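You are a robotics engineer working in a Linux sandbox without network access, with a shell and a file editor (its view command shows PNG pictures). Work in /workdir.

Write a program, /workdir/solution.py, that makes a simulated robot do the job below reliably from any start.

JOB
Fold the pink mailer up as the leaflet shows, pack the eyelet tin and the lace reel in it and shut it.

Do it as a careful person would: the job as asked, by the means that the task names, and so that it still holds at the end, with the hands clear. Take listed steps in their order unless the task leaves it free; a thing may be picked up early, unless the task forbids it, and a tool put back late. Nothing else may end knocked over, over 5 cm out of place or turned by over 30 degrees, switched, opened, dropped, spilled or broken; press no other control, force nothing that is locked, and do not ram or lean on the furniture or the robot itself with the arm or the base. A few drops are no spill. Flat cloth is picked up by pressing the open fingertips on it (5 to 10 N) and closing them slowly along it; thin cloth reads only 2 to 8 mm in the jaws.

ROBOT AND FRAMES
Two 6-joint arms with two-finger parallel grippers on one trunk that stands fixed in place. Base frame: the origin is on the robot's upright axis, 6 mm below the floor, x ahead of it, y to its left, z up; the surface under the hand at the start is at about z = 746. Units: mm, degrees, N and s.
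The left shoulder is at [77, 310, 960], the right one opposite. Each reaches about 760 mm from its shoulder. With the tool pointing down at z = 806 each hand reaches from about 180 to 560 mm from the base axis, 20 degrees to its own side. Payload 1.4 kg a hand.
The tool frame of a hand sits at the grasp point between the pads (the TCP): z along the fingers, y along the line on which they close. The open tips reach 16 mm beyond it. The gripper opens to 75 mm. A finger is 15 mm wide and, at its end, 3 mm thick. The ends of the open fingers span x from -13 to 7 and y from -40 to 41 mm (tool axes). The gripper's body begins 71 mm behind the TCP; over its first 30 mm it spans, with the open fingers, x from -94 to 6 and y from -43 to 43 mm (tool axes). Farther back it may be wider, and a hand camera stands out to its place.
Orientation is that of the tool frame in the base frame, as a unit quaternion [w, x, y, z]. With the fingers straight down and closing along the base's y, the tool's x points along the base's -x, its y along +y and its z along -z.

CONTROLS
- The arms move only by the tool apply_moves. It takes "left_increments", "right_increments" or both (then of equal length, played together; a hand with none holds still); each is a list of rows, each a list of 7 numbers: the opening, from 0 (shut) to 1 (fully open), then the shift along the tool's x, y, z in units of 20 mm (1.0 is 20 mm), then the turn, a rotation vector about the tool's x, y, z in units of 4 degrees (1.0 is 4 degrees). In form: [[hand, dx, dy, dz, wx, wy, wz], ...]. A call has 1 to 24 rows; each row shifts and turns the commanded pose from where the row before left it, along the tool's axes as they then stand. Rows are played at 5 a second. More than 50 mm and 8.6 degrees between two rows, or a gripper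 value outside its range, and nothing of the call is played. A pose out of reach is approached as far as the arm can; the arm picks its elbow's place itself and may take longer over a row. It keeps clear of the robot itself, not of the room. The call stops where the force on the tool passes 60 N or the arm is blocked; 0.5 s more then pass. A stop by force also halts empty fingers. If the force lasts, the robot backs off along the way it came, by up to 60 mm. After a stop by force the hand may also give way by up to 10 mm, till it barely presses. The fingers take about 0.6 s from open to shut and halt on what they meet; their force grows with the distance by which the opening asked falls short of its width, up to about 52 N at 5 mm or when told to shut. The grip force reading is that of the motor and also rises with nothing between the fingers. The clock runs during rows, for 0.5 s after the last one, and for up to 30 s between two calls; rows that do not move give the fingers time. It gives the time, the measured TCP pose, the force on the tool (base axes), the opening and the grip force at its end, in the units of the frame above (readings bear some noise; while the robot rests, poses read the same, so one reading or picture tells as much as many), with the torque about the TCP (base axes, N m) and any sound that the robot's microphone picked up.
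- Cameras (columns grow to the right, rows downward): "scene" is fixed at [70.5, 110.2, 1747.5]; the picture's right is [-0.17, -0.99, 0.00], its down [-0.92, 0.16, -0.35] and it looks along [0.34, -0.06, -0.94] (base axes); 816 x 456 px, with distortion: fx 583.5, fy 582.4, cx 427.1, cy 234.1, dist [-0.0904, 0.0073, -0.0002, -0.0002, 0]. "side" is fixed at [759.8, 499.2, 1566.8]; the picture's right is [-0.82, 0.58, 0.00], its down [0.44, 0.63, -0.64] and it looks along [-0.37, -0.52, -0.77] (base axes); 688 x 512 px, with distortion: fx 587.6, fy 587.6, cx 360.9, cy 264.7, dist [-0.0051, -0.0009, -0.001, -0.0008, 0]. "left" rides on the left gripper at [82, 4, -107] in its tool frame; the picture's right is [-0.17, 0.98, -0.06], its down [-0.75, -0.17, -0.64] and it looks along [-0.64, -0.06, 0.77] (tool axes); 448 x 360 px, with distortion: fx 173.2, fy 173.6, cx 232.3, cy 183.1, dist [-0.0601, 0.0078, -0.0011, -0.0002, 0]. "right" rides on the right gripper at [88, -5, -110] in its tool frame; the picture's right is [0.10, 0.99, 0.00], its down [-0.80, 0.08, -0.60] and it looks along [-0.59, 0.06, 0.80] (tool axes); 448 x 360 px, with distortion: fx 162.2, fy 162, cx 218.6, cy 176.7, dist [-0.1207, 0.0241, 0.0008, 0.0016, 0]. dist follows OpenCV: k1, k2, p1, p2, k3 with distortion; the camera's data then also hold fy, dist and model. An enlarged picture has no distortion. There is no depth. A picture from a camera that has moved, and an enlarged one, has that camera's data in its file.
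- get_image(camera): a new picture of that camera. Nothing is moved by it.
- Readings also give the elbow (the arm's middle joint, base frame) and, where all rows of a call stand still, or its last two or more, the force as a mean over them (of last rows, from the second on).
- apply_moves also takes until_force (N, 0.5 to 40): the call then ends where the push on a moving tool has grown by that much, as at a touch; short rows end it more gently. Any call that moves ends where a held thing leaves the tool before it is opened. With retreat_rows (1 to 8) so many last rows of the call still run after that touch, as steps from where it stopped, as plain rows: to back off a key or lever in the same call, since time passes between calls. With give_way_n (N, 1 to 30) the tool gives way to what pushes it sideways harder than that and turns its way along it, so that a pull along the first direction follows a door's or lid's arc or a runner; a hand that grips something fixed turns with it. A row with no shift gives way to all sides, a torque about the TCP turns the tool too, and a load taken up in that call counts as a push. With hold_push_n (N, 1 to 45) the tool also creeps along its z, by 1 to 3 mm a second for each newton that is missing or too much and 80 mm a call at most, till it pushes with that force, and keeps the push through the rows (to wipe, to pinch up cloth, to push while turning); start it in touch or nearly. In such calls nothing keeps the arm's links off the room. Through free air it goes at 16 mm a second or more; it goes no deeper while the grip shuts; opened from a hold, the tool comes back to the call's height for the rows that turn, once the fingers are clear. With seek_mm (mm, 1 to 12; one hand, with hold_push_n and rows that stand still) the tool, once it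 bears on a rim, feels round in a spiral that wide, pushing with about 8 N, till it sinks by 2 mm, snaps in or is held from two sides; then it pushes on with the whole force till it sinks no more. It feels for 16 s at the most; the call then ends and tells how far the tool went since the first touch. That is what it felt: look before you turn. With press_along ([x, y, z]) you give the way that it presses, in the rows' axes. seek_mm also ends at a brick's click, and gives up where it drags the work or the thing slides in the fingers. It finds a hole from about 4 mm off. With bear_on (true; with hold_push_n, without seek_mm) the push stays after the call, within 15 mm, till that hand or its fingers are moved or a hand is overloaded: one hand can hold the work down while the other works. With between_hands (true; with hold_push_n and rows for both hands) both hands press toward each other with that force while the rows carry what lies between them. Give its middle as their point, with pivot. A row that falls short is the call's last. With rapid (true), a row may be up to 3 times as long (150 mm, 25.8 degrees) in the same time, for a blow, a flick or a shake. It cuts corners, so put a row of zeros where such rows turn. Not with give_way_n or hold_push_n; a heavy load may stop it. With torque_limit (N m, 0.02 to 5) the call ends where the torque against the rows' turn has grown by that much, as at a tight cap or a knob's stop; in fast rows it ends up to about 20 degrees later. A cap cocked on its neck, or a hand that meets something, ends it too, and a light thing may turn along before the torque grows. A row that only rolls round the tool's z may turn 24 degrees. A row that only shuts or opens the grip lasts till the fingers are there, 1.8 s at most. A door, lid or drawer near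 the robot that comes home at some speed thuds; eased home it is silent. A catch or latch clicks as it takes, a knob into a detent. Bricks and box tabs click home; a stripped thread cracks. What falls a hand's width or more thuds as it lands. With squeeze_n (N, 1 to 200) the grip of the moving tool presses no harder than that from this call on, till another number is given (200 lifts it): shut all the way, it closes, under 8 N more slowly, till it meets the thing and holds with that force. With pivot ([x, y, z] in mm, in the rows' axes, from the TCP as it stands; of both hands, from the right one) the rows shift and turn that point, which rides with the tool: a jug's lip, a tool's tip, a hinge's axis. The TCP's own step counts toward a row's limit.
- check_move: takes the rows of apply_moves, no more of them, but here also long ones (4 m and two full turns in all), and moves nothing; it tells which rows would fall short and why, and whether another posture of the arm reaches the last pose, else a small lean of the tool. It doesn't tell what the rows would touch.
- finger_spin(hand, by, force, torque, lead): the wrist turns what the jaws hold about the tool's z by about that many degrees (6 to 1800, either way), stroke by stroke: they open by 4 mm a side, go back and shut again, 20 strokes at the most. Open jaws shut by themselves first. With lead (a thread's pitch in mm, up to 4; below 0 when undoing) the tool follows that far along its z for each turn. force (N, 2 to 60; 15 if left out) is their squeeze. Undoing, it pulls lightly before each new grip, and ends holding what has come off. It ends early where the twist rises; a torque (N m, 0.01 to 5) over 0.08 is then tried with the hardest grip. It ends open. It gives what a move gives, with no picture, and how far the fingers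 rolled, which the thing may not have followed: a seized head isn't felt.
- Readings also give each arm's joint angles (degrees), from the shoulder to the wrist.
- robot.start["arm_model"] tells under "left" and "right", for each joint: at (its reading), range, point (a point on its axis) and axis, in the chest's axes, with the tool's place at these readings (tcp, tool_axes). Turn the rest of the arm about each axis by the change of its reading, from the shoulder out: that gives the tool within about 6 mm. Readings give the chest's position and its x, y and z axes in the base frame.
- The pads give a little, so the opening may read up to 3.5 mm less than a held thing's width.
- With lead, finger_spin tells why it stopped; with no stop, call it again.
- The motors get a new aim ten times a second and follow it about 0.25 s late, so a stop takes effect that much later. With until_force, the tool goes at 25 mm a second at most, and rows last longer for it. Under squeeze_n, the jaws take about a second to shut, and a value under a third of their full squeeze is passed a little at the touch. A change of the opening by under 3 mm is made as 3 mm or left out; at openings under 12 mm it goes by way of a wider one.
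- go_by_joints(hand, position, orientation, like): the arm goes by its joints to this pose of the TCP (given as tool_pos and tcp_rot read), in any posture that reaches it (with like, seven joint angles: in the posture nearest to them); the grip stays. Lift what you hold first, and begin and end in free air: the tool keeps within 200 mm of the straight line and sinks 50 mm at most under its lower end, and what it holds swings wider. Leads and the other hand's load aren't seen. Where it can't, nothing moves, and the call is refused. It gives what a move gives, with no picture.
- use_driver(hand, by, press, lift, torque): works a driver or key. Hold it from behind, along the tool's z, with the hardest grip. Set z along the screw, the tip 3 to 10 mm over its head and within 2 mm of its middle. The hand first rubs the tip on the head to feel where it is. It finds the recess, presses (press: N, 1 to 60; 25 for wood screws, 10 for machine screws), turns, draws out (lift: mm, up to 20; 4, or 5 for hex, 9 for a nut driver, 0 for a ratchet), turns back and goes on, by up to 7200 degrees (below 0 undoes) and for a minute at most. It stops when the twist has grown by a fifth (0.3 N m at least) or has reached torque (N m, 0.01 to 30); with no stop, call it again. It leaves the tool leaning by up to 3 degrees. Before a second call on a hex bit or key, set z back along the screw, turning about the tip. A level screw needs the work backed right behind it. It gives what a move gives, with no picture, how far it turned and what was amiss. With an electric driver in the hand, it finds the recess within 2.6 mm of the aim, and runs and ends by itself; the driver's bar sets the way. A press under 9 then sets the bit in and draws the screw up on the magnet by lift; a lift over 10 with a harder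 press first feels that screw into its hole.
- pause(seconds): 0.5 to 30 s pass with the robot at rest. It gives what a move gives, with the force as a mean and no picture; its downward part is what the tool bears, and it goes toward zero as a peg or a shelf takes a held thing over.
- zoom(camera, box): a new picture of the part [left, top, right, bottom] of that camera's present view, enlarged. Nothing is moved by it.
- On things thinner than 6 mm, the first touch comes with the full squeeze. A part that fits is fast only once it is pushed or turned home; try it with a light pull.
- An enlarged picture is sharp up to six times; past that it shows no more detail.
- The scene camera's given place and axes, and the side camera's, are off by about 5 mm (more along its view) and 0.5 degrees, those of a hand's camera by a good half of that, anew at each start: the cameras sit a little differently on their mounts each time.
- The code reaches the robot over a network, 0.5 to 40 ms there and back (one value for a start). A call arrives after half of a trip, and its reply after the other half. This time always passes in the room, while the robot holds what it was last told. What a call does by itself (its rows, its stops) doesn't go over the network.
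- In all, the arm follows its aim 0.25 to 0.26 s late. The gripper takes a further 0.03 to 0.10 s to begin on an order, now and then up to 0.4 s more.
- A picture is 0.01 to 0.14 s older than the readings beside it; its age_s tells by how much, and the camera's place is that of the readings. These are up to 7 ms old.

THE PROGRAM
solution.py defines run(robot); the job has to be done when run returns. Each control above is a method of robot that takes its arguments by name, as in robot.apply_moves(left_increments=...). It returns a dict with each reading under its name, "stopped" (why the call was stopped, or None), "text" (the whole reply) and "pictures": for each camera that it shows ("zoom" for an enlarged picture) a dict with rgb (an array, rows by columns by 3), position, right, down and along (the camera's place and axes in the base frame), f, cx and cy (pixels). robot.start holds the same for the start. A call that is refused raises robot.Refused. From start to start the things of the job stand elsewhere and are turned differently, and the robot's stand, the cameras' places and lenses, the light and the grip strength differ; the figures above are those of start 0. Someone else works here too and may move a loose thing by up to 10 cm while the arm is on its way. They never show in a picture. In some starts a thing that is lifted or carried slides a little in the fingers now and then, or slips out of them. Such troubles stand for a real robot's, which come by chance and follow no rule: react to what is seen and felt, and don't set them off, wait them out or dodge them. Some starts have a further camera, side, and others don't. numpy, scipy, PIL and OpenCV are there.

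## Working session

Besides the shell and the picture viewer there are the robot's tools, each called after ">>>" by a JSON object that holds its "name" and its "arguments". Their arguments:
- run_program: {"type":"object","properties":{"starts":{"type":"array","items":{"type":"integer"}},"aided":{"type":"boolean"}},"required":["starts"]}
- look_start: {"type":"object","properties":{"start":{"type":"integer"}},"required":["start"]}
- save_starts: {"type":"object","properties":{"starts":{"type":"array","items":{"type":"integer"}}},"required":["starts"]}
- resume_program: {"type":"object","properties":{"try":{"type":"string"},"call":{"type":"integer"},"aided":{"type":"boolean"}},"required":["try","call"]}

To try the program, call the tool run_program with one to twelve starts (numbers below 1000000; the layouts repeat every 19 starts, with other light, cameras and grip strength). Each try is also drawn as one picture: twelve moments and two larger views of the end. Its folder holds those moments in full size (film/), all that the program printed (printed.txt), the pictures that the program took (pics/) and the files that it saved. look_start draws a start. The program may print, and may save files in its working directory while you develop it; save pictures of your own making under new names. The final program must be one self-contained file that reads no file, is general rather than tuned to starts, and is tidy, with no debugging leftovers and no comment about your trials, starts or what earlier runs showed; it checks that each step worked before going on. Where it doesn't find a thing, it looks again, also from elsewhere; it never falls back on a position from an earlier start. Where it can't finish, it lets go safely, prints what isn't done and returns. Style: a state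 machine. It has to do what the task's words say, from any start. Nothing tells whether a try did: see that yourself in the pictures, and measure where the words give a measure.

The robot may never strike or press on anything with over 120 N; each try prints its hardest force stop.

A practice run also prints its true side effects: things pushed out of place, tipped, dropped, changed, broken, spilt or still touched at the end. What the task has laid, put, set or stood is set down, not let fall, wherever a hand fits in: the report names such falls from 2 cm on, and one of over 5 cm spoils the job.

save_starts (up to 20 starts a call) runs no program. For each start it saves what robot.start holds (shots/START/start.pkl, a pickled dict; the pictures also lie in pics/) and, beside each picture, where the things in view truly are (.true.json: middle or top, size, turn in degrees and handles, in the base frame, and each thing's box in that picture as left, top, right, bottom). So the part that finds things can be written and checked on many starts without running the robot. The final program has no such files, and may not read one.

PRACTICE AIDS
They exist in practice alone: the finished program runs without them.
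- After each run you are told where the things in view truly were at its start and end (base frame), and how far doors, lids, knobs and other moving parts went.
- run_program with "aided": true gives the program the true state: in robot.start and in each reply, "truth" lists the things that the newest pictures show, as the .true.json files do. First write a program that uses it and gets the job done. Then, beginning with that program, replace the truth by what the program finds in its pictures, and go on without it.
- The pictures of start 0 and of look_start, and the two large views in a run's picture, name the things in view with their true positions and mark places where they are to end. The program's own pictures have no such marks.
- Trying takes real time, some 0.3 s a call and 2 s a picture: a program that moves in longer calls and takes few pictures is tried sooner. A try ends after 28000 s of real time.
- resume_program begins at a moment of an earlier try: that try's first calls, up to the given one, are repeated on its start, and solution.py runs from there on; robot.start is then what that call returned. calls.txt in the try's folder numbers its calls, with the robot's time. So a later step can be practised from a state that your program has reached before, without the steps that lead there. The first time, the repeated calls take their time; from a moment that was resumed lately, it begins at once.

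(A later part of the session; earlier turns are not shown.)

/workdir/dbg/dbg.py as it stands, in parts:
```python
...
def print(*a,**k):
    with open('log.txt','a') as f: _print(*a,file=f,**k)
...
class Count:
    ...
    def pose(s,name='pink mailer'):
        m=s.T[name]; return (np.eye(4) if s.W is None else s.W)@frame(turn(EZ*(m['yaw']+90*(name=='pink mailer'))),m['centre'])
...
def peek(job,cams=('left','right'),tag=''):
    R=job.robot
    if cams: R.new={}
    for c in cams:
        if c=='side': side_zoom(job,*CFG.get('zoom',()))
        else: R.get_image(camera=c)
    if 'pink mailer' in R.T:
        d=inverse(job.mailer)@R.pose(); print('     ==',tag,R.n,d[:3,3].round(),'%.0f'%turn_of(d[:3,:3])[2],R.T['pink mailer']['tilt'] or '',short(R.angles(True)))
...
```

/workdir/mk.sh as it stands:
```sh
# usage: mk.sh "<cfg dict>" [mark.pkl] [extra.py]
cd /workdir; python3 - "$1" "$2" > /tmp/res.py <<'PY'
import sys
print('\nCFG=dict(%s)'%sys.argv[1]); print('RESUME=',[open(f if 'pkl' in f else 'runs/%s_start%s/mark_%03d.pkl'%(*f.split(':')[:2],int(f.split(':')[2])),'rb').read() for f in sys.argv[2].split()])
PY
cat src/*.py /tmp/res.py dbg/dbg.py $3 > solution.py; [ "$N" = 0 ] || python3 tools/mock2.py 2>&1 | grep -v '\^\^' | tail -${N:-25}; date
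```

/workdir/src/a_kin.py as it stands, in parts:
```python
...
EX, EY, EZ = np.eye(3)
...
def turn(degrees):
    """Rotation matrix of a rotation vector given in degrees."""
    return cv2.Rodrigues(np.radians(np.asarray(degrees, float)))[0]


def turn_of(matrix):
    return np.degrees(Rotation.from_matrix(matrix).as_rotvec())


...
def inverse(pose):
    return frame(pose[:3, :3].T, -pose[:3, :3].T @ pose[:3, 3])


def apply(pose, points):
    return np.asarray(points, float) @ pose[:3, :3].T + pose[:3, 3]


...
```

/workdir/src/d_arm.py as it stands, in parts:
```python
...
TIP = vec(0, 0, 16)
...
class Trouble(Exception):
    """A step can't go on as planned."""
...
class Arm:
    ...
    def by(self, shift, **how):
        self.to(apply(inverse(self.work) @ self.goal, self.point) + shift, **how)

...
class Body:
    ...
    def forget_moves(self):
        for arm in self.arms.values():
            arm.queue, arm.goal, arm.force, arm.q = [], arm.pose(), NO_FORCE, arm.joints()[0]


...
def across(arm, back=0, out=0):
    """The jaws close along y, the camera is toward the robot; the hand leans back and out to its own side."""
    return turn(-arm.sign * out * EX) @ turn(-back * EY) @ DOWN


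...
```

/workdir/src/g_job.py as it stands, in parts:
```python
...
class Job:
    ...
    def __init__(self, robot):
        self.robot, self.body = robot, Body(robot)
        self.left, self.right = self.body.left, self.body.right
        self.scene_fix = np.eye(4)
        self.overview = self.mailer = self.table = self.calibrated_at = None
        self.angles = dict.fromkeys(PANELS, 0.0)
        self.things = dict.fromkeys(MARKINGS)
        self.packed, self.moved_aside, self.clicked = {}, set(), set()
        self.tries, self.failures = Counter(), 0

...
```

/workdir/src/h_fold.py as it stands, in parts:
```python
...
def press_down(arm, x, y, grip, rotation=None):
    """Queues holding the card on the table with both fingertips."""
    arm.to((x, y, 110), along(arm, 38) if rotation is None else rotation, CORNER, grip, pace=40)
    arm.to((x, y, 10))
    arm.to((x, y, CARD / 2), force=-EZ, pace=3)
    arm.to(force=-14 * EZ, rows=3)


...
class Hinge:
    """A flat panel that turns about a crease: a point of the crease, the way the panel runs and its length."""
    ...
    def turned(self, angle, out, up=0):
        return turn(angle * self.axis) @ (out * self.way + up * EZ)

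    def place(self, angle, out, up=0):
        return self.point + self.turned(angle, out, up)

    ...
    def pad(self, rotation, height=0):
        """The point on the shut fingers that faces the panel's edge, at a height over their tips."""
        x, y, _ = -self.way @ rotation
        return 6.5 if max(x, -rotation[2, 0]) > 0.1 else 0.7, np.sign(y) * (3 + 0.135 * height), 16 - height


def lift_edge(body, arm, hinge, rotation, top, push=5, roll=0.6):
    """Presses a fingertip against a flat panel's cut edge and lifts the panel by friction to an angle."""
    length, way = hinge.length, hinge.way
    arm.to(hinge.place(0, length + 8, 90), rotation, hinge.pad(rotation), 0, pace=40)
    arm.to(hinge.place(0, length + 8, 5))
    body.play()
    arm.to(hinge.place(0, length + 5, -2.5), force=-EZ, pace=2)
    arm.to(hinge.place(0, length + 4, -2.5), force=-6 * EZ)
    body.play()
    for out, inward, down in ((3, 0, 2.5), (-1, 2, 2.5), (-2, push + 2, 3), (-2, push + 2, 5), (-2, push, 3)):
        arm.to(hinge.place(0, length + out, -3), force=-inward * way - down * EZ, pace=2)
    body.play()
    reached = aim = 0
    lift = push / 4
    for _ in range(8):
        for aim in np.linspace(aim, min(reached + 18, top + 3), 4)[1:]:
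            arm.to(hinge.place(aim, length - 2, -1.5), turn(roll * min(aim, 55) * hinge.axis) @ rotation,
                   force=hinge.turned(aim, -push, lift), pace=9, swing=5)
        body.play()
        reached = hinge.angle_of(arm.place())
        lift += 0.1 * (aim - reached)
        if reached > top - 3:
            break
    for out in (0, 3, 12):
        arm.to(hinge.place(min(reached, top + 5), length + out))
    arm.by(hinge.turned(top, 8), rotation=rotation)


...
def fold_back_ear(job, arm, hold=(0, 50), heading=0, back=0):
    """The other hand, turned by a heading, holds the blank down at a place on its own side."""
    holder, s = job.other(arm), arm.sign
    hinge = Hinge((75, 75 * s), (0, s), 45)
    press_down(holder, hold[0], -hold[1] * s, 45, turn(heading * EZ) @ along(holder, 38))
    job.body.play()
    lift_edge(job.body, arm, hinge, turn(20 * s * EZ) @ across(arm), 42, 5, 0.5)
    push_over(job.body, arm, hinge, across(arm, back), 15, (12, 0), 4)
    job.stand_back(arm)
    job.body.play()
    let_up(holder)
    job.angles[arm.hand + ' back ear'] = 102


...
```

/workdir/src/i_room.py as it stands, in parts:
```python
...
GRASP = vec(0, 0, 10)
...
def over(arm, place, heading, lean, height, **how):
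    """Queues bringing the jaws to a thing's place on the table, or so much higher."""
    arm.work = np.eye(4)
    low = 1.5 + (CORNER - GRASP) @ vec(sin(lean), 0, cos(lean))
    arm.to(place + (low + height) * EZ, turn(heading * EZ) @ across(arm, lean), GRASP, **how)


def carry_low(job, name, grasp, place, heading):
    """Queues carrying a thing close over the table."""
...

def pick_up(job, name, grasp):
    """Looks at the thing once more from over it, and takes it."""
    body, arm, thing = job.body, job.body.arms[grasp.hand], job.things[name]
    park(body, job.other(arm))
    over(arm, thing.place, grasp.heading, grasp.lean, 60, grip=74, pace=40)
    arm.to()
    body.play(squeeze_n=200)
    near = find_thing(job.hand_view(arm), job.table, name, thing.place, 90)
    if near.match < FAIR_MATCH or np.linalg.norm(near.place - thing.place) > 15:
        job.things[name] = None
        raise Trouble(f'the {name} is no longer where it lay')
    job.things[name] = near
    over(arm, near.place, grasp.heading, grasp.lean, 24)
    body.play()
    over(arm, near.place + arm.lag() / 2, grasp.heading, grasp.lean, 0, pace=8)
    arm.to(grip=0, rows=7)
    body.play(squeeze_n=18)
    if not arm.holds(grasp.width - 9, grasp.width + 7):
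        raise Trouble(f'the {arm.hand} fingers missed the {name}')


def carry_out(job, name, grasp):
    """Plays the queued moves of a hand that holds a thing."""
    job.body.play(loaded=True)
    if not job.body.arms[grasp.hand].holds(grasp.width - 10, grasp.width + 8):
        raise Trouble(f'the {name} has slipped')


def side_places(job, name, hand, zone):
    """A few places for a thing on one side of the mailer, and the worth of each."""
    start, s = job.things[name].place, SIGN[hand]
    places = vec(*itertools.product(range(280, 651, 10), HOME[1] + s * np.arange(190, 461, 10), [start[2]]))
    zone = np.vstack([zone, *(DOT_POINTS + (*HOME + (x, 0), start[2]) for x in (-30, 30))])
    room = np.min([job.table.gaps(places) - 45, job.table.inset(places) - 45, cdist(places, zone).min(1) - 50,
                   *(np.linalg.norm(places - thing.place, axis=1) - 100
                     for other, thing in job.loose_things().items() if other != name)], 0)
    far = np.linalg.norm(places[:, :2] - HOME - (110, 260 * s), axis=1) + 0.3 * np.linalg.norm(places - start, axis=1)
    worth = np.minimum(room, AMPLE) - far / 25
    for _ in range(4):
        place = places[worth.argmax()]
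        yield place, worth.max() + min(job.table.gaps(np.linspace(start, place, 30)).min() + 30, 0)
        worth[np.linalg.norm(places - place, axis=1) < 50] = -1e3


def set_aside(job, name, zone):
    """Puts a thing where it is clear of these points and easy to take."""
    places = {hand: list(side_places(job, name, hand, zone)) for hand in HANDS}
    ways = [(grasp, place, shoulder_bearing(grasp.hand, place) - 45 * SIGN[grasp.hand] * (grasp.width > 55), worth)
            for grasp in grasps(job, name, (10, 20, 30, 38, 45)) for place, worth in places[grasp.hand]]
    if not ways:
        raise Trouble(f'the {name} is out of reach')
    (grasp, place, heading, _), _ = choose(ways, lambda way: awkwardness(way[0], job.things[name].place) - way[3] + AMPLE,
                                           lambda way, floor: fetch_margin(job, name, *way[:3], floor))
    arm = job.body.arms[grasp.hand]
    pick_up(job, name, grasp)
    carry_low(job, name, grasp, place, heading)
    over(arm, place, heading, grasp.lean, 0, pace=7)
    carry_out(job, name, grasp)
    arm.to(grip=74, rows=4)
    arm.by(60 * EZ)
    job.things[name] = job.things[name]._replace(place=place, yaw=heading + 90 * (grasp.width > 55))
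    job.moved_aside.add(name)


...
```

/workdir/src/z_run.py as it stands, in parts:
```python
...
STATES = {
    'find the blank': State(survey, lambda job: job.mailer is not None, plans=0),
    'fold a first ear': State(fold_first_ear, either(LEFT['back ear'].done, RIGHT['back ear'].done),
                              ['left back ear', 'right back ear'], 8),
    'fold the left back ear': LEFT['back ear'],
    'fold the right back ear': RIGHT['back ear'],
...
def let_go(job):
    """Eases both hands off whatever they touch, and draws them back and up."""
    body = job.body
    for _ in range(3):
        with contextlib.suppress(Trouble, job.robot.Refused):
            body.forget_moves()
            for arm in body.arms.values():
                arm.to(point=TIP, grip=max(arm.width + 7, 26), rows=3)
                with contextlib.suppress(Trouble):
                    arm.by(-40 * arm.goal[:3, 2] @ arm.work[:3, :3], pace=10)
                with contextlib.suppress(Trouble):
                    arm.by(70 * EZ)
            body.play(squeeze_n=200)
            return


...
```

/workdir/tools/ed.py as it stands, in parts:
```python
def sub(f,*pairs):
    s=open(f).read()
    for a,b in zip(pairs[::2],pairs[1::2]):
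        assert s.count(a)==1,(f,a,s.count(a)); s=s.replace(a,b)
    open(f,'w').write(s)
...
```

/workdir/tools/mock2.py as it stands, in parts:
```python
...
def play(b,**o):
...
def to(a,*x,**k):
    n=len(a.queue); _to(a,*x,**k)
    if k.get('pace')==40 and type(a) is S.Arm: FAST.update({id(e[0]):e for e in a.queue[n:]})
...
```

View /workdir/v/m.png

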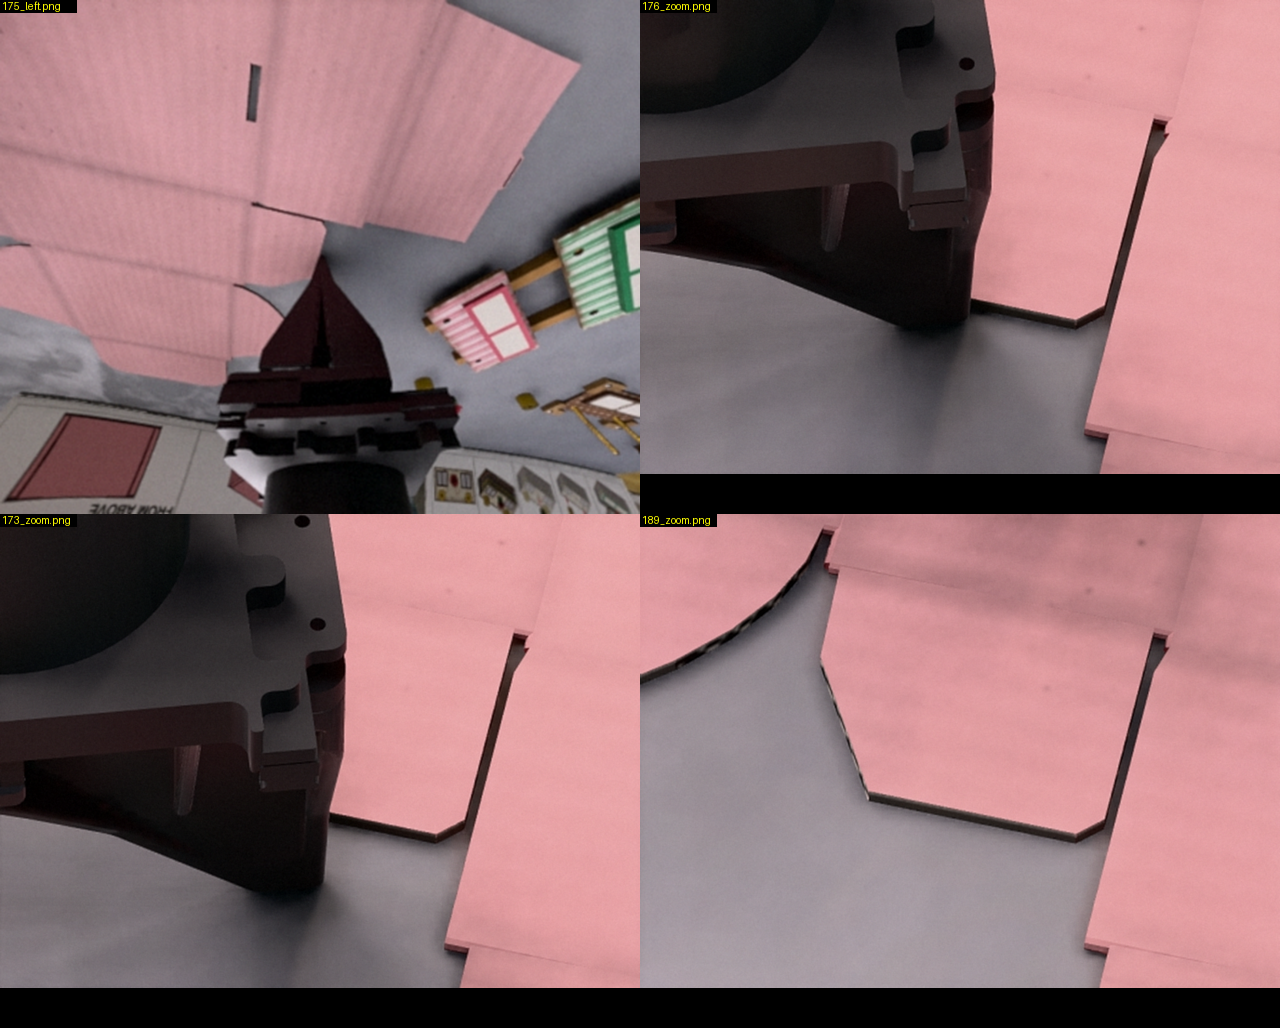

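```bash
cd /workdir && cat dbg/dbg.py; ls x | tail -30
```

```text
# ======== debugging wrapper ========
import pickle, time, traceback, sys
np.set_printoptions(precision=1,suppress=True,linewidth=200)
_print=print
def print(*a,**k):
    with open('log.txt','a') as f: _print(*a,file=f,**k)
TRUE={'pink mailer '+k.replace('wing','lid wing').replace('outer','outer wall').replace('inner','inner wall').replace('top','wall top').replace('flap','tuck flap')+(' wall' if k in('front','back') else ''):k for k in PANELS}
def short(a,lim=1.5): return ' '.join(('%s=%.1f' if k in CFG.get('exact',()) else '%s=%.0f')%(''.join(w[0] for w in k.split()) if ' ' in k else k,a[k]) for k in PANELS if k in a and abs(a[k])>lim)
class Count:
    def __init__(s,robot): s.robot=robot; s.start=robot.start; s.n=0; s.Refused=robot.Refused; s.T={}; s.new={}; s.t=0; s.W=None; s.note(robot.start); s.trace=(); s.side=None
    def note(s,r):
        s.t=r.get('t',s.t)
        for t in r.get('truth',[]):
            if 'now' in t or 'now' not in s.T.get(t['name'],{}): s.T[t['name']]=s.new[t['name']]=t
        ex=[l for l in r.get('text','').split('\n') if l and not l.startswith(('t:','left_','right_','chest')) and 'joints allow' not in l]
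        if ex and s.n and 'pictures' not in r or ex and not r.get('pictures'): print('  TEXT',s.n,[e[:150] for e in ex])
    def __getattr__(s,k):
        f=getattr(s.robot,k)
        def g(**kw): s.n+=1; r=f(**kw); s.note(r); return r
        return g
    def angles(s,new=False): return {k:t['now'] for n,t in (s.new if new else s.T).items() if (k:=TRUE.get(n)) and 'now' in t}
    def pose(s,name='pink mailer'):
        m=s.T[name]; return (np.eye(4) if s.W is None else s.W)@frame(turn(EZ*(m['yaw']+90*(name=='pink mailer'))),m['centre'])
def side_zoom(job,half=150,p=(20,0,50)):
    R=job.robot; box=apply(job.mailer,vec(*p)+half*np.array([(1,0,0),(-1,0,0),(0,1,0),(0,-1,0),(0,0,1),(0,0,-1)]))
    if R.side is None: job.scene(box)
    else: R.zoom(camera='side',box=R.side.box_round(box))
def peek(job,cams=('left','right'),tag=''):
    R=job.robot
    if cams: R.new={}
    for c in cams:
        if c=='side': side_zoom(job,*CFG.get('zoom',()))
        else: R.get_image(camera=c)
    if 'pink mailer' in R.T:
        d=inverse(job.mailer)@R.pose(); print('     ==',tag,R.n,d[:3,3].round(),'%.0f'%turn_of(d[:3,:3])[2],R.T['pink mailer']['tilt'] or '',short(R.angles(True)))
_play=Body.play
def play(s,**o):
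    f=traceback.extract_stack()[-2]; k=CFG.get('fine',{}).get(f.name)
    while k and max(len(a.queue) for a in s.arms.values())>k:
        keep={h:(a.queue[k:],a.goal,a.force) for h,a in s.arms.items()}
        for a in s.arms.values(): a.queue=a.queue[:k]
        _play(s,**o); o={}; print('  fine',*['%s %s w%.0f'%(h[0],a.place().round(),a.width) for h,a in s.arms.items()],end=''); peek(JOB,['side'])
        for h,a in s.arms.items(): a.queue=keep[h][0]
    mv=[a for a in s.arms.values() if a.queue]; _play(s,**o)
    if s.robot.trace and mv:
        f=traceback.extract_stack()[-2]
        if f.name=='look': return
        fm=lambda v,k='%.0f':','.join(k%x for x in v)
        print(f.name[:8],*['%s %s off %s F %s w%.0f |'%(a.hand[0],fm(a.place()+a.lag()),fm(-a.lag()),fm(a.force@a.work[:3,:3],'%.1f'),a.width) for a in mv],end='')
        peek(JOB,[mv[0].hand if c=='own' else OTHER[mv[0].hand] if c=='other' else c for c in s.robot.trace])
Body.play=play
_vinit=View.__init__
VIEWS=[]
def vinit(s,picture,pose): _vinit(s,picture,pose); s.picture=picture; VIEWS.append(s); del VIEWS[:-3]
View.__init__=vinit
def pack_view(v): return dict(v.picture,rgb=cv2.imencode('.png',v.picture['rgb'])[1],pose=v.pose)
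def slim(v): return v and dict(v.picture,rgb=v.picture['rgb'].shape,pose=v.pose)
def fat(d): return d and View(dict(d,rgb=np.zeros(d['rgb'],'u1')),d['pose'])
_see=Job.see_mailer
def see(job,moved,*arms):
    R=job.robot; R.new={}
    if R.T or CFG.get('sides'): side_zoom(job,130)
    VIEWS.clear(); pose,ang,above=_see(job,moved,*arms); views=VIEWS[:]; aided='pink mailer' in R.T
    pickle.dump(dict(views=[pack_view(v) for v in views],moved=moved,angles=dict(job.angles),mailer=job.mailer,true=R.angles(True) if aided else ang,pose=R.pose() if aided else pose,T=R.T,W=R.W,things={k:t and tuple(t) for k,t in job.things.items()}),open('look_%03d.pkl'%R.n,'wb'))
    txt='  see %d (%.0f,%.0f,%.0f) %s'%(R.n,*pose[:2,3],turn_of(pose[:3,:3])[2],short({k:a for k,a in ang.items() if k in moved or abs(a-job.angles[k])>6},-1))
    if aided:
        d=inverse(pose)@R.pose(); bad={k:a for k,a in R.angles(True).items() if abs(a-ang[k])>6 and k.split()[-1] not in('top','inner')}
        if bad: txt+=' TRUE '+short(bad,-1)
        if np.hypot(*d[:2,3])>2.6 or abs(d[1,0])>.03 or R.T['pink mailer']['tilt']: txt+=' POSE %s %.0f tilt %s'%(d[:3,3].round(),turn_of(d[:3,:3])[2],R.T['pink mailer']['tilt'])
    print(txt); return pose,ang,above
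Job.see_mailer=see
_find=find_thing
def tell(R,name,t): print('  thing',R.n,name[-4:],*(['%.2f'%t.match,t.place[:2].round(),'%.0f'%t.yaw,*(['err',e.round()] if name in R.T and np.hypot(*(e:=(t.place-R.pose(name)[:3,3])[:2]))>3 else [])] if t else ['LOST']))
def find_thing(view,table,name,*near):
    t=_find(view,table,name,*near)
    if near and near[1]<100: tell(JOB.robot,name,t)
    return t
_look=Job.look
def look(job,*a):
    _look(job,*a); R=job.robot; old=R.__dict__.get('things',{})
    for name,t in job.things.items():
        if name not in old or bool(t)!=bool(old[name]) or t and np.linalg.norm(t.place-old[name].place)>5: tell(R,name,t)
    R.things=dict(job.things)
Job.look=look
_choose=choose
def choose(options,cost,margin):
    t=time.process_time(); o,m=_choose(options,cost,margin); f=traceback.extract_stack()[-2].name
    if any(g.name=='preparations' for g in traceback.extract_stack()) and f!='best_spot': return o,m
    print('  choose',f,'(%.0f,%.0f,%.0f)'%(*o[:2,3],turn_of(o[:3,:3])[2]) if f=='best_spot' else '%s h%.0f l%.0f w%.0f a%.0f'%o if isinstance(o,Grasp) else '%s h%.0f l%.0f w%.0f a%.0f'%o[0]+' to %s %.0f'%(o[1][:2],o[3]) if f=='set_aside' else getattr(o,'hand',o),'m=%.0f %.0fs'%(m,time.process_time()-t)); return o,m
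def mark(job,name):
    R=job.robot; T=job.table
    d=dict(job={k:v for k,v in job.__dict__.items() if k not in('robot','body','left','right','overview','table','things')},things={k:t and tuple(t) for k,t in job.things.items()},table=T and (T.height,*(cv2.imencode('.png',m.astype('u1'))[1] for m in (T.clutter,T.from_edge<0))),overview=slim(job.overview),side=slim(R.side),arms={h:a.__dict__ for h,a in job.body.arms.items()},R=dict(n=R.n,T=R.T,W=R.W),name=name)
    pickle.dump(d,open('mark_%03d.pkl'%R.n,'wb')); print('MARK',R.n,name,'t=%.0f'%R.t)
def restore(d,R):
    job=Job.__new__(Job); job.clicked={h for h in HANDS if d['job']['angles'][h+' outer']>80}; job.tries=Counter(); job.failures=0; job.__dict__.update(d['job']); job.robot=R; R.__dict__.update(d['R']); job.overview=fat(d['overview']); R.side=fat(d['side'])
    job.things={k:t and Thing(*t) for k,t in d['things'].items()}; T=job.table=Table.__new__(Table); T.height=d['table'][0]; T.clutter,off=(cv2.imdecode(m,0) for m in d['table'][1:]); T.from_clutter,T.from_edge=distance_from(T.clutter),distance_from(off)
    b=job.body=Body.__new__(Body); b.robot=R; b.news=''; b.arms={h:Arm.__new__(Arm) for h in HANDS}
    for h in HANDS: b.arms[h].__dict__.update(d['arms'][h])
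    job.left,job.right=b.left,b.right=b.arms.values(); return job
class Stop(BaseException): pass
def hit(name,keys): return any(k in name for k in keys)
_perform=perform
def perform(job,name,*a):
    R=job.robot; mark(job,name)
    if hit(name,CFG.get('stop',())): raise Stop
    R.trace=CFG.get('cams',('own',)) if hit(name,CFG.get('trace',())) else ()
    _perform(job,name,*a)
    if hit(name,CFG.get('once',())): mark(job,'end'); raise Stop
_let_go=let_go
def let_go(job):
    print('TROUBLE',job.left.width,job.right.width,[(f.name,f.line[:70]) for f in traceback.extract_tb(sys.exc_info()[2])[1:] if f.name not in('to','add','by','play','<lambda>')]); _let_go(job)
_set=Job.set_mailer
def set_mailer(job,pose):
    R=job.robot; first=job.mailer is None; _set(job,pose)
    if first and 'pink mailer' in R.T: R.W=None; R.W=job.mailer@inverse(R.pose()); print('W',R.W[:3,3],pose[:3,3],'%.0f'%turn_of(pose[:3,:3])[2])
Job.set_mailer=set_mailer
def run(robot):
    global JOB
    R=Count(robot)
    if RESUME:
        job=restore(min(map(pickle.loads,RESUME),key=lambda d:sum(abs(d['arms'][h]['read']-reading(robot.start,h)).sum() for h in HANDS)),R)
    else:
        job=Job(R); p=robot.start['pictures'].get('side'); R.side=p and View(p,camera_pose(p))
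    if RESUME and CFG.get('fresh',1): job.tries=Counter()
    JOB=job; job.angles.update(CFG.get('angles',{}))
    try: work(job); mark(job,'end'); _print('left:',states_left(job)[:1],short(R.angles()))
    except Stop: pass
_fit=fit_arm
def fit_arm(*a):
    m=_fit(*a); print('fit',a[0].hand,m[1],m[0][0][0]); return m
edge.py
f1.py
f2.py
l1.py
noprep.py
reach.py
slide.py
```

```bash
cd /workdir && cat > x/ear1.py <<'E'
def probe(job, arm, push=5, lift=None, heading=20, out=0, roll=0.5, x=75, split=1, rows=1, back=0, top=17):
    body, s = job.body, arm.sign
    lift = push/4 if lift is None else lift
    print('PROBE', dict(push=push,lift=lift,heading=heading,out=out,roll=roll,x=x,split=split,rows=rows,back=back))
    hinge = Hinge((x, 75*s),(0,s),45); length, way = hinge.length, hinge.way
    rotation = turn(-s*out*EX) @ turn(heading*s*EZ) @ across(arm, back)
    arm.to(hinge.place(0, length + 8, 15), rotation, hinge.pad(rotation), 0, pace=40)
    arm.to(hinge.place(0, length + 8, 5))
    body.play()
    arm.to(hinge.place(0, length + 5, -2.5), force=-EZ, pace=2)
    arm.to(hinge.place(0, length + 4, -2.5), force=-6 * EZ)
    body.play()
    for o, inward, down in ((3, 0, 2.5), (-1, 2, 2.5), (-2, push + 2, 3), (-2, push + 2, 5), (-2, push, 3)):
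        arm.to(hinge.place(0, length + o, -3), force=-inward * way - down * EZ, pace=2)
    body.play()
    R=(inverse(arm.work)@arm.pose())[:3,:3]
    print('   at', arm.place(), 'rot err', turn_of(R@rotation.T))
    aims=np.linspace(0,top,4)[1:]
    for aim in aims:
        arm.to(hinge.place(aim, length - 2, -1.5), turn(roll * aim * hinge.axis) @ rotation, force=hinge.turned(aim, -push, lift), pace=9, swing=5, rows=rows)
        if split>1 or aim==top:
            body.play(); print('   aim %.0f'%aim, arm.place(), end=''); peek(job,[arm.hand])
    arm.to(hinge.place(20, length+10, 3), rows=3); body.play()
def fold_first_ear(job):
    arm, holder = job.left, job.right
    press_down(holder, 0, -50, 45)
    arm.to((75,128,90), across(arm), TIP, 0, pace=40)
    job.body.play()
    for k in (dict(split=3), dict(), dict(push=7), dict(push=7,lift=1), dict(push=9,lift=1.5), dict(out=8), dict(out=8,push=7), dict(heading=0), dict(heading=0,push=7), dict(rows=3), dict(back=5), dict(back=-5), dict(lift=0.3)):
        try: probe(job, arm, **k)
        except Trouble as t: print(t); job.body.forget_moves()
    raise Stop
STATES['fold a first ear']=STATES['fold a first ear']._replace(act=fold_first_ear)
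E
cat x/noprep.py; cat x/noprep.py x/ear1.py > /tmp/x.py; N=0 sh mk.sh "" "077:10:139" /tmp/x.py
```

```text
def preparations(*a): return ()
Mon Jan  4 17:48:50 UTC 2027
```

>>> {"name": "resume_program", "arguments": {"try": "077_start10", "call": 139, "aided": true}}

```text
start 10: the program ran to its end; ended at 269 s after 83 calls; force stops 0; side effects: mailer is still touched; picture: runs/087_start10/film.png
truly, at the start (base frame, mm): pink mailer middle [471.0, 31.0, 738.0], turned -86.0 degrees; eyelet tin middle [659.0, 292.0, 745.0], turned 55.0 degrees; pink mailer inside top [475.0, 32.0, 739.0], turned -86.0 degrees; lace reel middle [635.0, -157.0, 745.0], turned -143.0 degrees; spacer strip middle [349.0, 516.0, 748.0], turned -32.0 degrees; board rest middle [360.0, 540.0, 741.0], turned -22.0 degrees; spacer strip middle [346.0, 470.0, 748.0], turned -34.0 degrees; spacer strip middle [389.0, 612.0, 748.0], turned -14.0 degrees; spacer strip middle [423.0, 558.0, 745.0], turned -12.0 degrees; spacer strip middle [387.0, 650.0, 748.0], turned -1.0 degrees; yellow baby t-shirt middle [428.0, -422.0, 758.0], its own corners (two of the hem, then the upper outer ends) [[366.0, -499.0, 738.0], [416.0, -486.0, 758.0], [520.0, -504.0, 739.0], [393.0, -329.0, 737.0]], the middle of its top edge [514.0, -453.0, 744.0], 26% lying open; book page middle [412.0, 744.0, 750.0], turned -91.0 degrees; book page middle [385.0, 337.0, 749.0], turned -119.0 degrees; book back board middle [529.0, 551.0, 759.0], turned -91.0 degrees; book cover middle [494.0, 742.0, 751.0], turned -91.0 degrees; board rest middle [423.0, 315.0, 741.0], turned -119.0 degrees
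truly, at the end (base frame, mm): pink mailer middle [381.0, 24.0, 738.0], turned -85.0 degrees; eyelet tin middle [659.0, 292.0, 745.0], turned 55.0 degrees; pink mailer inside top [385.0, 24.0, 739.0], turned -85.0 degrees; lace reel middle [497.0, -293.0, 745.0], turned -156.0 degrees; pink mailer left back ear middle [451.0, 125.0, 746.0], turned to 22.5 degrees (shut 90.0, open 0.0); pink mailer right outer wall middle [390.0, -85.0, 738.0], turned to 0.0 degrees (shut 90.0, open 0.0); pink mailer left wall top middle [369.0, 166.0, 738.0], turned to -0.0 degrees (shut 90.0, open 0.0); pink mailer left outer wall middle [372.0, 132.0, 738.0], turned to 0.0 degrees (shut 90.0, open 0.0); pink mailer right front ear middle [311.0, -79.0, 738.0], turned to 0.0 degrees (shut 90.0, open 0.0); pink mailer right wall top middle [393.0, -119.0, 738.0], turned to -0.0 degrees (shut 90.0, open 0.0); pink mailer right back ear middle [467.0, -66.0, 738.0], turned to 0.0 degrees (shut 90.0, open 0.0); pink mailer left lid wing middle [530.0, 126.0, 738.0], turned to 0.0 degrees (shut 90.0, open 0.0); pink mailer front wall middle [302.0, 17.0, 738.0], turned to 0.0 degrees (shut 90.0, open 0.0); pink mailer left inner wall middle [366.0, 199.0, 738.0], turned to 0.0 degrees (shut 90.0, open 0.0); pink mailer back wall middle [460.0, 30.0, 738.0], turned to 0.0 degrees (shut 90.0, open 0.0); pink mailer right inner wall middle [396.0, -151.0, 738.0], turned to 0.0 degrees (shut 90.0, open 0.0)
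truly, parts that move: pink mailer right inner wall turns from 90 (shut) to 0 (open) degrees: 0 at the start, 0 to 0 on the way, 0 at the end; pink mailer left inner wall turns from 90 (shut) to 0 (open) degrees: 0 at the start, 0 to 0 on the way, 0 at the end; pink mailer right wall top turns from 90 (shut) to 0 (open) degrees: -0 at the start, -0 to -0 on the way, -0 at the end; pink mailer left wall top turns from 90 (shut) to 0 (open) degrees: -0 at the start, -0 to -0 on the way, -0 at the end; pink mailer right outer wall turns from 90 (shut) to 0 (open) degrees: 0 at the start, 0 to 0 on the way, 0 at the end; pink mailer left outer wall turns from 90 (shut) to 0 (open) degrees: 0 at the start, 0 to 0 on the way, 0 at the end; pink mailer left back ear turns from 90 (shut) to 0 (open) degrees: 0 at the start, 0 to 46.9 on the way, 22.5 at the end; pink mailer right back ear turns from 90 (shut) to 0 (open) degrees: 0 at the start, 0 to 0 on the way, 0 at the end
```

```bash
cd /workdir && cat runs/087_start10/log.txt | cut -c1-160 | sed "s/'//g"
```

```text
MARK 139 fold a first ear t=166
PROBE {push: 5, lift: 1.25, heading: 20, out: 0, roll: 0.5, x: 75, split: 3, rows: 1, back: 0}
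   at [ 74.  116.9  -1.6] rot err [-0.3 -0.  -0. ]
   aim 6 [ 73.9 116.    4.7]     ==  145 [1. 1. 0.] -0  lbe=8
   aim 11 [ 74.3 114.8   9.1]     ==  147 [1. 1. 0.] -0  lbe=13
   aim 17 [78.3 89.7 15.3]     ==  149 [1. 1. 0.] -0  
PROBE {push: 5, lift: 1.25, heading: 20, out: 0, roll: 0.5, x: 75, split: 1, rows: 1, back: 0}
   at [ 75.1 116.5  -1.5] rot err [-0.9 -0.1  0.5]
   aim 17 [75.3 91.  15.1]     ==  155 [1. 1. 0.] -0  
PROBE {push: 7, lift: 1.75, heading: 20, out: 0, roll: 0.5, x: 75, split: 1, rows: 1, back: 0}
   at [ 76.7 115.7  -1.3] rot err [-1.3 -0.3  0.4]
   aim 17 [ 77.3 112.5  13.9]     ==  161 [1. 1. 0.] -0  lbe=20
PROBE {push: 7, lift: 1, heading: 20, out: 0, roll: 0.5, x: 75, split: 1, rows: 1, back: 0}
   at [ 74.2 116.   -1.6] rot err [-0.9  0.3  0.2]
   aim 17 [ 74.3 113.1  11.7]     ==  167 [1. 1. 0.] -0  lbe=22
PROBE {push: 9, lift: 1.5, heading: 20, out: 0, roll: 0.5, x: 75, split: 1, rows: 1, back: 0}
   at [ 74.7 115.2  -1.4] rot err [-1.3 -0.   0.3]
   aim 17 [ 74.7 110.3  15.3]     ==  173 [1. 1. 0.] -0  lbe=28
PROBE {push: 5, lift: 1.25, heading: 20, out: 8, roll: 0.5, x: 75, split: 1, rows: 1, back: 0}
   at [ 73.7 116.3  -0.4] rot err [-0.6 -0.1 -0.2]
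   aim 17 [ 74.1 111.8  14.9]     ==  179 [1. 1. 0.] -0  lbe=29
PROBE {push: 7, lift: 1.75, heading: 20, out: 8, roll: 0.5, x: 75, split: 1, rows: 1, back: 0}
   at [ 73.1 115.5  -0.3] rot err [-0.7  0.2  0. ]
   aim 17 [ 73.3 110.1  16.1]     ==  185 [1. 1. 0.] -0  lbe=32
PROBE {push: 5, lift: 1.25, heading: 0, out: 0, roll: 0.5, x: 75, split: 1, rows: 1, back: 0}
   at [ 76.8 116.6  -1.7] rot err [-0.9 -0.3  0.2]
   aim 17 [ 77.2 110.8  15.3]     ==  191 [1. 1. 0.] -0  lbe=35
PROBE {push: 7, lift: 1.75, heading: 0, out: 0, roll: 0.5, x: 75, split: 1, rows: 1, back: 0}
   at [ 74.3 115.7  -1.6] rot err [-1.2  0.2  0.1]
   aim 17 [ 74.2 107.4  17.9]     ==  197 [1. 1. 0.] -0  lbe=42
PROBE {push: 5, lift: 1.25, heading: 20, out: 0, roll: 0.5, x: 75, split: 1, rows: 3, back: 0}
   at [ 74.2 115.8  -1.6] rot err [-1.  -0.  -0.1]
   aim 17 [ 74.3 107.1  16.2]     ==  203 [1. 1. 0.] -0  lbe=44
PROBE {push: 5, lift: 1.25, heading: 20, out: 0, roll: 0.5, x: 75, split: 1, rows: 1, back: 5}
   at [ 75.1 116.   -1.5] rot err [-0.9  0.1  0. ]
   aim 17 [ 75.4 107.   16.5]     ==  209 [1. 1. 0.] -0  lbe=47
PROBE {push: 5, lift: 1.25, heading: 20, out: 0, roll: 0.5, x: 75, split: 1, rows: 1, back: -5}
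   at [ 76.1 114.8  -0.4] rot err [-1.1 -0.4  0.2]
   aim 17 [ 75.8 106.2  16.4]     ==  215 [1. 1. 0.] -0  lbe=46
PROBE {push: 5, lift: 0.3, heading: 20, out: 0, roll: 0.5, x: 75, split: 1, rows: 1, back: 0}
   at [ 74.4 115.2  -1.6] rot err [-1.2  0.1  0.1]
   aim 17 [ 74.6 106.8  14.8]     ==  221 [1. 1. 0.] -0  lbe=47
```

```bash
cd /workdir
cat tools/ed.py; cat src/j_lid.py src/e_cal.py
```

```text
def sub(f,*pairs):
    s=open(f).read()
    for a,b in zip(pairs[::2],pairs[1::2]):
        assert s.count(a)==1,(f,a,s.count(a)); s=s.replace(a,b)
    open(f,'w').write(s)
def cut(f,a,b,new):
    s=open(f).read(); i=s.index(a); j=s.index(b,i) if b else len(s); open(f,'w').write(s[:i]+new+s[j:])


# ---------------------------------------------------------------- shutting the lid

ON_FLAP = vec(241, 12, -CARD / 2)


def on_lid(job, panel, point, **angles):
    return apply(panel_poses({**job.angles, **angles})[panel], point)


def take_lid(job, arm, panel, hold, out):
    """Pinches the standing lid, or its flap, from above."""
    rotation = along(arm, out, job.angles['back'] + job.angles['lid'] + job.angles['flap'] - 90)
    arm.to(on_lid(job, panel, (275, 130 * arm.sign, 0)), rotation, PINCH, 60, pace=40)
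    arm.to(on_lid(job, panel, hold + (30, 22 * arm.sign, 0)))
    arm.to(on_lid(job, panel, hold), pace=15)
    job.body.play(squeeze_n=200)
    pinch(job.body, arm, None, 22)


def fold_wing(job, arm):
    holder, s = job.other(arm), arm.sign
    take_lid(job, holder, 'lid', vec(197, 44 * holder.sign, 0), 38)
    job.angles['lid'] = 90 - job.angles['back']
    holder.to(on_lid(job, 'lid', (197, 44 * holder.sign, 0)), along(holder, 38), force=-3 * EZ, rows=3)
    sweep_flat(job, arm, on_lid(job, 'lid', (153, 67 * s, 0)), s * EY, -EX, 33, along(arm, 58), 13)
    job.stand_back(arm)
    job.body.play()
    leave_pinch(holder)
    job.angles[arm.hand + ' wing'] = 100


def hold_side_wall(job, arm):
    """Holds the tray down by the top of a side wall, clear of the lid's way."""
    arm.to((-9, 110 * arm.sign, 95), along(arm, 55), CORNER, 56, pace=40)
    press_on_side_wall(job, arm, 14)


def leave_side_wall(arm):
    arm.to(rows=3)
    arm.by((0, 30 * arm.sign, 25))


def crease_flap(job):
    """Pinches the tuck flap from above and turns it forward while the lid stays upright."""
    body, arm, holder = job.body, job.right, job.left
    hold, upright = vec(240, -25, 0), 90 - job.angles['back']

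    def take(lid, flap, **how):
        arm.to(on_lid(job, 'flap', hold, lid=upright + lid, flap=flap), along(arm, 30, lid + flap), **how)
        brace(holder, arm)

    hold_side_wall(job, holder)
    take_lid(job, arm, 'flap', hold, 30)
    for angle in np.linspace(job.angles['flap'], 88, 14):
        take(-angle / 11, angle, force=min(angle / 20, 1.2) * EX)
    body.play()
    body.pause(SETTING_TIME)
    for angle in (75, 65, 55, 50):
        take(0, angle)
    arm.to(grip=45, rows=3)
    arm.by(-60 * arm.goal[:3, 2] @ arm.work[:3, :3])
    arm.by(-70 * EY)
    body.play()
    leave_side_wall(holder)
    job.angles.update(lid=upright, flap=50)


def straddle(arm, lid, flap, slack=0):
    """The move that puts one fingertip on the flap and the other behind the lid."""
    poses = panel_poses({'back': 90, 'lid': lid, 'flap': flap})
    lean = max(lid - 45, -10)
    tip, normal = apply(poses['flap'], ON_FLAP), poses['lid'][:3, 2]
    grip = slack + (apply(poses['lid'], ON_FLAP) - tip) @ normal / (vec(cos(lean), 0, sin(lean)) @ normal)
    return dict(place=tip, rotation=along(arm, 35, lean), point=(6.5, -arm.sign * grip / 2, 16), grip=grip, pace=10)


def lid_axes(lid):
    """The ways toward the lid's hinge and onward round it."""
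    return vec((sin(lid + 22), -cos(lid + 22)), (0, 0), (-cos(lid + 22), -sin(lid + 22)))


def tuck_flap(job):
    """Bends the flap in, takes the corner of lid and flap between the fingers, and leads the flap behind the front wall."""
    body, arm, holder = job.body, job.right, job.left
    hold_side_wall(job, holder)
    first = on_lid(job, 'flap', ON_FLAP)
    arm.to(first + (0, 150 * arm.sign, 40), along(arm, 35, -10), (6.5, -20 * arm.sign, 16), 40, pace=40)
    arm.to(first + (8, 0, 16))
    body.play(squeeze_n=200)
    bend = [(np.interp(share, (0, 0.45), (job.angles['lid'] + job.angles['back'] - 90, 35)),
             np.interp(share, (0, 0.45, 1), (job.angles['flap'], 80, 126)), 3 + 7 * share) for share in np.linspace(0, 1, 19)]
    lead(job, arm, [straddle(arm, *step) for step in bend], [lid_axes(lid) for lid, *_ in bend], vec(3, 1.5))
    arm.to(**straddle(arm, 35, 122), force=arm.force @ arm.work[:3, :3], rows=4)
    angles = range(35, 69, 3)
    lead(job, arm, [straddle(arm, lid, 122) for lid in angles], [lid_axes(lid) for lid in angles], vec(3.5, 2.5))
    shut_lid(job, arm, angles[-1])


def shut_lid(job, arm, start):
    """Takes the one finger off the flap, and presses the lid shut with the other."""
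    holder, rear = job.other(arm), (6.5, arm.sign * arm.grip / 2, 16)
    spot = apply(inverse(job.mailer @ panel_poses({'back': 90, 'lid': start})['lid']) @ arm.goal, rear)
    for lid, lean, grip in ((start, 16, 57), (start, 8, 60), (71, 2, 66), (76, -2, 74), (83, -4, 74), (90, -6, 74)):
        arm.to(on_lid(job, 'lid', spot, back=90, lid=lid), along(arm, 35, lean), (6.5, arm.sign * grip / 2, 16), grip,
               force=-(lid - 48) / 4 * EZ, rows=2)
    holder.to(force=-12 * EZ, rows=8)
    job.body.play()
    leave_side_wall(holder)
    job.body.play()
    job.body.pause(SETTING_TIME)
    let_up(arm)
    job.angles.update(lid=91, flap=89)


def press_lid_home(job):
    arm = job.right
    arm.to((-20, 130 * arm.sign, 110), along(arm, 20), CORNER, 30, pace=40)
    arm.to((-20, 0, 85))
    arm.to((-20, 0, 62), force=-2 * EZ, pace=5)
    arm.to(force=-12 * EZ, rows=4)
    job.body.play()
    let_up(arm)
    job.angles['lid'] = 91


def open_lid(job):
    """Pushes the lid back up by the edge of its flap, where the flap has missed the tray."""
    arm, holder = job.right, job.left

    def edge(lid):
        return on_lid(job, 'flap', (260.5, 10, 0), lid=lid) - (4, 0, 12)

    hold_side_wall(job, holder)
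    start = job.angles['lid']
    arm.to(edge(start) + (-20, 130 * arm.sign, 30), along(arm, 45), CORNER, 0, pace=40)
    arm.to(edge(start) - 14 * EX)
    job.body.play()
    for lid in np.linspace(start, -8, 14):
        arm.to(edge(lid), force=(2, 0, 1))
    job.body.play()
    job.body.pause(SETTING_TIME)
    arm.to(edge(20))
    arm.by((-30, 130 * arm.sign, 0))
    job.body.play()
    leave_side_wall(holder)
    job.angles['lid'] = 10


# ---------------------------------------------------------------- calibration on the flat blank

# Rows: joint offsets, sag, play under weight, play when driven, the arm's stand, the camera's mount.
ERROR_MEANS = np.array([[0] * 6, [0, 0.045, 0.03, 0.3, 0.2, 0], [0] * 6, [-0.15, -0.03, 0, -0.03, -0.04, -0.04],
                        [0] * 6, [0] * 6])
ERROR_SPREADS = np.array([[3] * 6, [0.05, 0.05, 0.05, 0.3, 0.3, 0.3], [0.1, 0.1, 0.1, 0.2, 0.2, 0.2], [0.1] * 6,
                          [0.7, 0.7, 1, 12, 12, 12], [0.3, 0.3, 0.3, 3, 3, 3]])

# Hand postures and fingertip places (x, y to the hand's side, z) from which a hand's camera sights the blank.
SIGHTINGS = [
    (across, 0, 50, (30, 200, 120)), (across, 30, 25, (70, 130, 90)), (across, 45, 0, (50, 70, 100)),
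    (across, 20, -15, (0, 40, 70)), (across, 0, 0, (50, 120, 60)), (across, 5, 10, (-10, 170, 70)),
    (along, 45, 0, (0, 110, 70)), (along, 35, 25, (80, 40, 90)), (along, 30, -10, (-20, 10, 60)),
    (along, 0, 0, (-50, 30, 70)), (along, 10, 35, (40, 70, 100)),
]


def sight_from_afar(view):
    """Finds the flat blank in a view whose direction is off by several degrees."""
    turns = [view.pose @ frame(turn((x, y, z))) for x in range(-12, 13, 3) for y in range(-12, 13, 3) for z in (-4, 0, 4)]
    view.pose = max(turns, key=lambda pose: rim_contrast(view, pose))
    return sight_flat_blank(view, (14, 8, 5, 3, 2))


def fit_arm(arm, blank, mount, sightings):
    """Fits the arm's errors to camera poses that were sighted on the blank. Also gives the misses in millimetres."""
    def model(x):
        x = ERROR_MEANS + x.reshape(6, 6) * ERROR_SPREADS
        return x[:4], blank @ nudge(x[4]) @ inverse(blank), mount @ nudge(x[5])

    def misses(x):
        errors, stand, camera = model(x)
        steps = [inverse(stand @ chain(arm.hand, q + (errors * causes).sum(0))[0]) @ blank @ seen @ inverse(camera)
                 for q, causes, seen in sightings]
        return np.array([np.r_[step[:3, 3], 3 * turn_of(step[:3, :3])] for step in steps])

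    fit = least_squares(lambda x: np.r_[misses(x).ravel(), x / 2], np.zeros(36), loss='soft_l1', max_nfev=25)
    return model(fit.x), np.linalg.norm(misses(fit.x)[:, :3], axis=1)


def park(body, *arms):
    for arm in arms:
        arm.work = np.eye(4)
        arm.to((230, 430 * arm.sign, 930), DOWN, TIP, pace=40, swing=8)
    body.play()


def sighting_poses(arm, blank):
    """The sighting poses that this arm can take, each brought toward the middle of its reach as far as needed."""
    for posture, first, second, (x, y, z) in SIGHTINGS:
        rotation, place = posture(arm, first, second), apply(blank, (x, y * arm.sign, z))
        for share in np.arange(0, 1, 0.1):
            tip = place + share * (vec(370, 130 * arm.sign, place[2]) - place)
            q, room = arm.joints_at(frame(rotation, tip - rotation @ TIP))
            if room > 6 and chest_gap(arm_balls(arm.hand, q)) > 45:
                yield tip, rotation
                break


def calibrate_arm(body, arm, blank):
    shots = []
    for tip, rotation in list(sighting_poses(arm, blank)):
        arm.to(tip, rotation, TIP, grip=0, pace=40, swing=8)
        arm.to()
        body.play()
        picture = body.robot.get_image(camera=arm.hand)['pictures'][arm.hand]
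        mount = inverse(arm.read) @ camera_pose(picture)
        shots.append((*arm.joints(), View(picture, inverse(blank) @ arm.pose() @ arm.mount)))
    park(body, arm)
    sightings = [(q, causes, view.pose) for q, causes, view in shots if sight_from_afar(view)]
    if len(sightings) >= 6:
        model, misses = fit_arm(arm, blank, mount, sightings)
        if np.median(misses) < 1.5:
            return model
    raise Trouble(f'the {arm.hand} camera does not find the blank where it lay')
```

```bash
cd /workdir && python3 - <<'E'
exec(open('tools/ed.py').read())
sub('src/h_fold.py',
"def lift_edge(body, arm, hinge, rotation, top, push=5, roll=0.6):","def lift_edge(body, arm, hinge, rotation, top, push):",
"turn(roll * min(aim, 55) * hinge.axis)","turn(aim / 2 * hinge.axis)",
"    lift = push / 4\n","    lift = 1.3\n",
"across(arm), 42, 5, 0.5)","across(arm), 42, 7 + job.failures % 3)")
sub('src/g_job.py',"self.overview = self.mailer = self.table = self.calibrated_at = None","self.overview = self.mailer = self.table = self.calibrated_at = self.held = None")
sub('src/i_room.py',
"""        raise Trouble(f'the {arm.hand} fingers missed the {name}')
""","""        raise Trouble(f'the {arm.hand} fingers missed the {name}')
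    job.held = name, grasp
""",
"""def side_places(job""",'''def put_down(job, name, grasp, place, heading):
    """Sets the held thing down on the table below it."""
    arm = job.body.arms[grasp.hand]
    over(arm, place, heading, grasp.lean, 0, pace=7)
    carry_out(job, name, grasp)
    job.held = None
    arm.to(grip=74, rows=4)
    arm.by(60 * EZ)


def put_back(job):
    """Brings a thing that is still in the fingers back to where it lay."""
    (name, grasp), job.held = job.held, None
    arm, place = job.body.arms[grasp.hand], job.things[name].place
    carry_out(job, name, grasp)
    arm.by((job.table.height + 100 - apply(arm.goal, GRASP)[2]) * EZ)
    over(arm, place, grasp.heading, grasp.lean, 90)
    put_down(job, name, grasp, place, grasp.heading)
    job.body.play()


def side_places(job''',
"""    arm = job.body.arms[grasp.hand]
    pick_up(job, name, grasp)
    carry_low(job, name, grasp, place, heading)
    over(arm, place, heading, grasp.lean, 0, pace=7)
    carry_out(job, name, grasp)
    arm.to(grip=74, rows=4)
    arm.by(60 * EZ)
""","""    pick_up(job, name, grasp)
    carry_low(job, name, grasp, place, heading)
    put_down(job, name, grasp, place, heading)
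""",
"""    carry_out(job, name, grasp)
    arm.to(grip=arm.width + 7, rows=4)""","""    carry_out(job, name, grasp)
    job.held = None
    arm.to(grip=arm.width + 7, rows=4)""")
sub('src/z_run.py','''    """Eases both hands off whatever they touch, and draws them back and up."""''','''    """Sets a held thing down, eases both hands off whatever they touch, and draws them back and up."""''',
"""            body.forget_moves()
""","""            body.forget_moves()
            if job.held:
                put_back(job)
""","grip=max(arm.width + 7, 26)","grip=np.clip(arm.width + 7, 26, 75)")
E
N=3 sh mk.sh ""; cat tools/sum.py
```

```text
end
left: [] 
mock time 773
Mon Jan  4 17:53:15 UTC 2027
"""compact summary. args: run-prefix [from] [to]"""
import sys,re,glob
lo,hi=(int(a) for a in (sys.argv[2:]+['0','9999'][len(sys.argv)-2:]))
for d in sorted(glob.glob('/workdir/runs/%s%s/'%(sys.argv[1],'' if 'start' in sys.argv[1] else '*'))):
    print('##',d.split('/')[-2],open(d+'printed.txt').read().strip()[-260:]); out=[]
    for blk in open(d+'log.txt').read().split('MARK ')[1:]:
        L=blk.split('\n'); n=int(L[0].split()[0])
        if not lo<=n<=hi: continue
        t=re.sub(r' t=\d+','',L[0])
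        for l in L[1:]:
            if l.startswith('TROUBLE'): t+=' in '+'>'.join(re.findall(r"\('(\w+)',",l)[1:])
            elif l.startswith('  see'):
                l=re.sub(r'see \d+','=>',l)
                if 'TRUE' in l:
                    a,b=l.split(' TRUE'); b=re.sub(r' [lr][fb]e=(8[89]|90)\b','',b); l=a+(' TRUE' if '=' in b else '')+b
                t+=re.sub(r'POSE \[ *-?[0-2]\. +-?[0-2]\. +-?\d\.\] -?[01] ','',l)
            elif l.startswith('  thing'): t+=re.sub(r'thing \d+','',l) if 'err' in l or 'LOST' in l or n==0 else ''
            elif l.startswith('  TEXT'): t+=' '+re.sub(r'TEXT \d+','',l)[:70]
            elif l.startswith('  choose'): t+=re.sub(r'choose \w+','|',l)
            elif re.match(r'[a-z ]+: ',l): t+=' !!'+l.split(':',1)[1][:90]
        for a,b in ((r' +',' '),(' the ',' '),(r'\.( |\])',r'\1'),(' m=10',''),(r' \ds\b',''),("'",''),('left','L'),('right','R'),(', ',','),(r'\[ ','['),(' wall',''),(' mailer',''),('look for things','seek'),(' =>',''),('heard: ','')): t=re.sub(a,b,t)
        out.append(t.strip())
    print('; '.join(out))
```

```bash
cd /workdir && sed -i 's/job.tries=Counter(); job.failures=0; job.__dict__/job.tries=Counter(); job.failures=0; job.held=None; job.__dict__/' dbg/dbg.py && N=0 sh mk.sh ""
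```

```text
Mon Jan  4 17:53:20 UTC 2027
```

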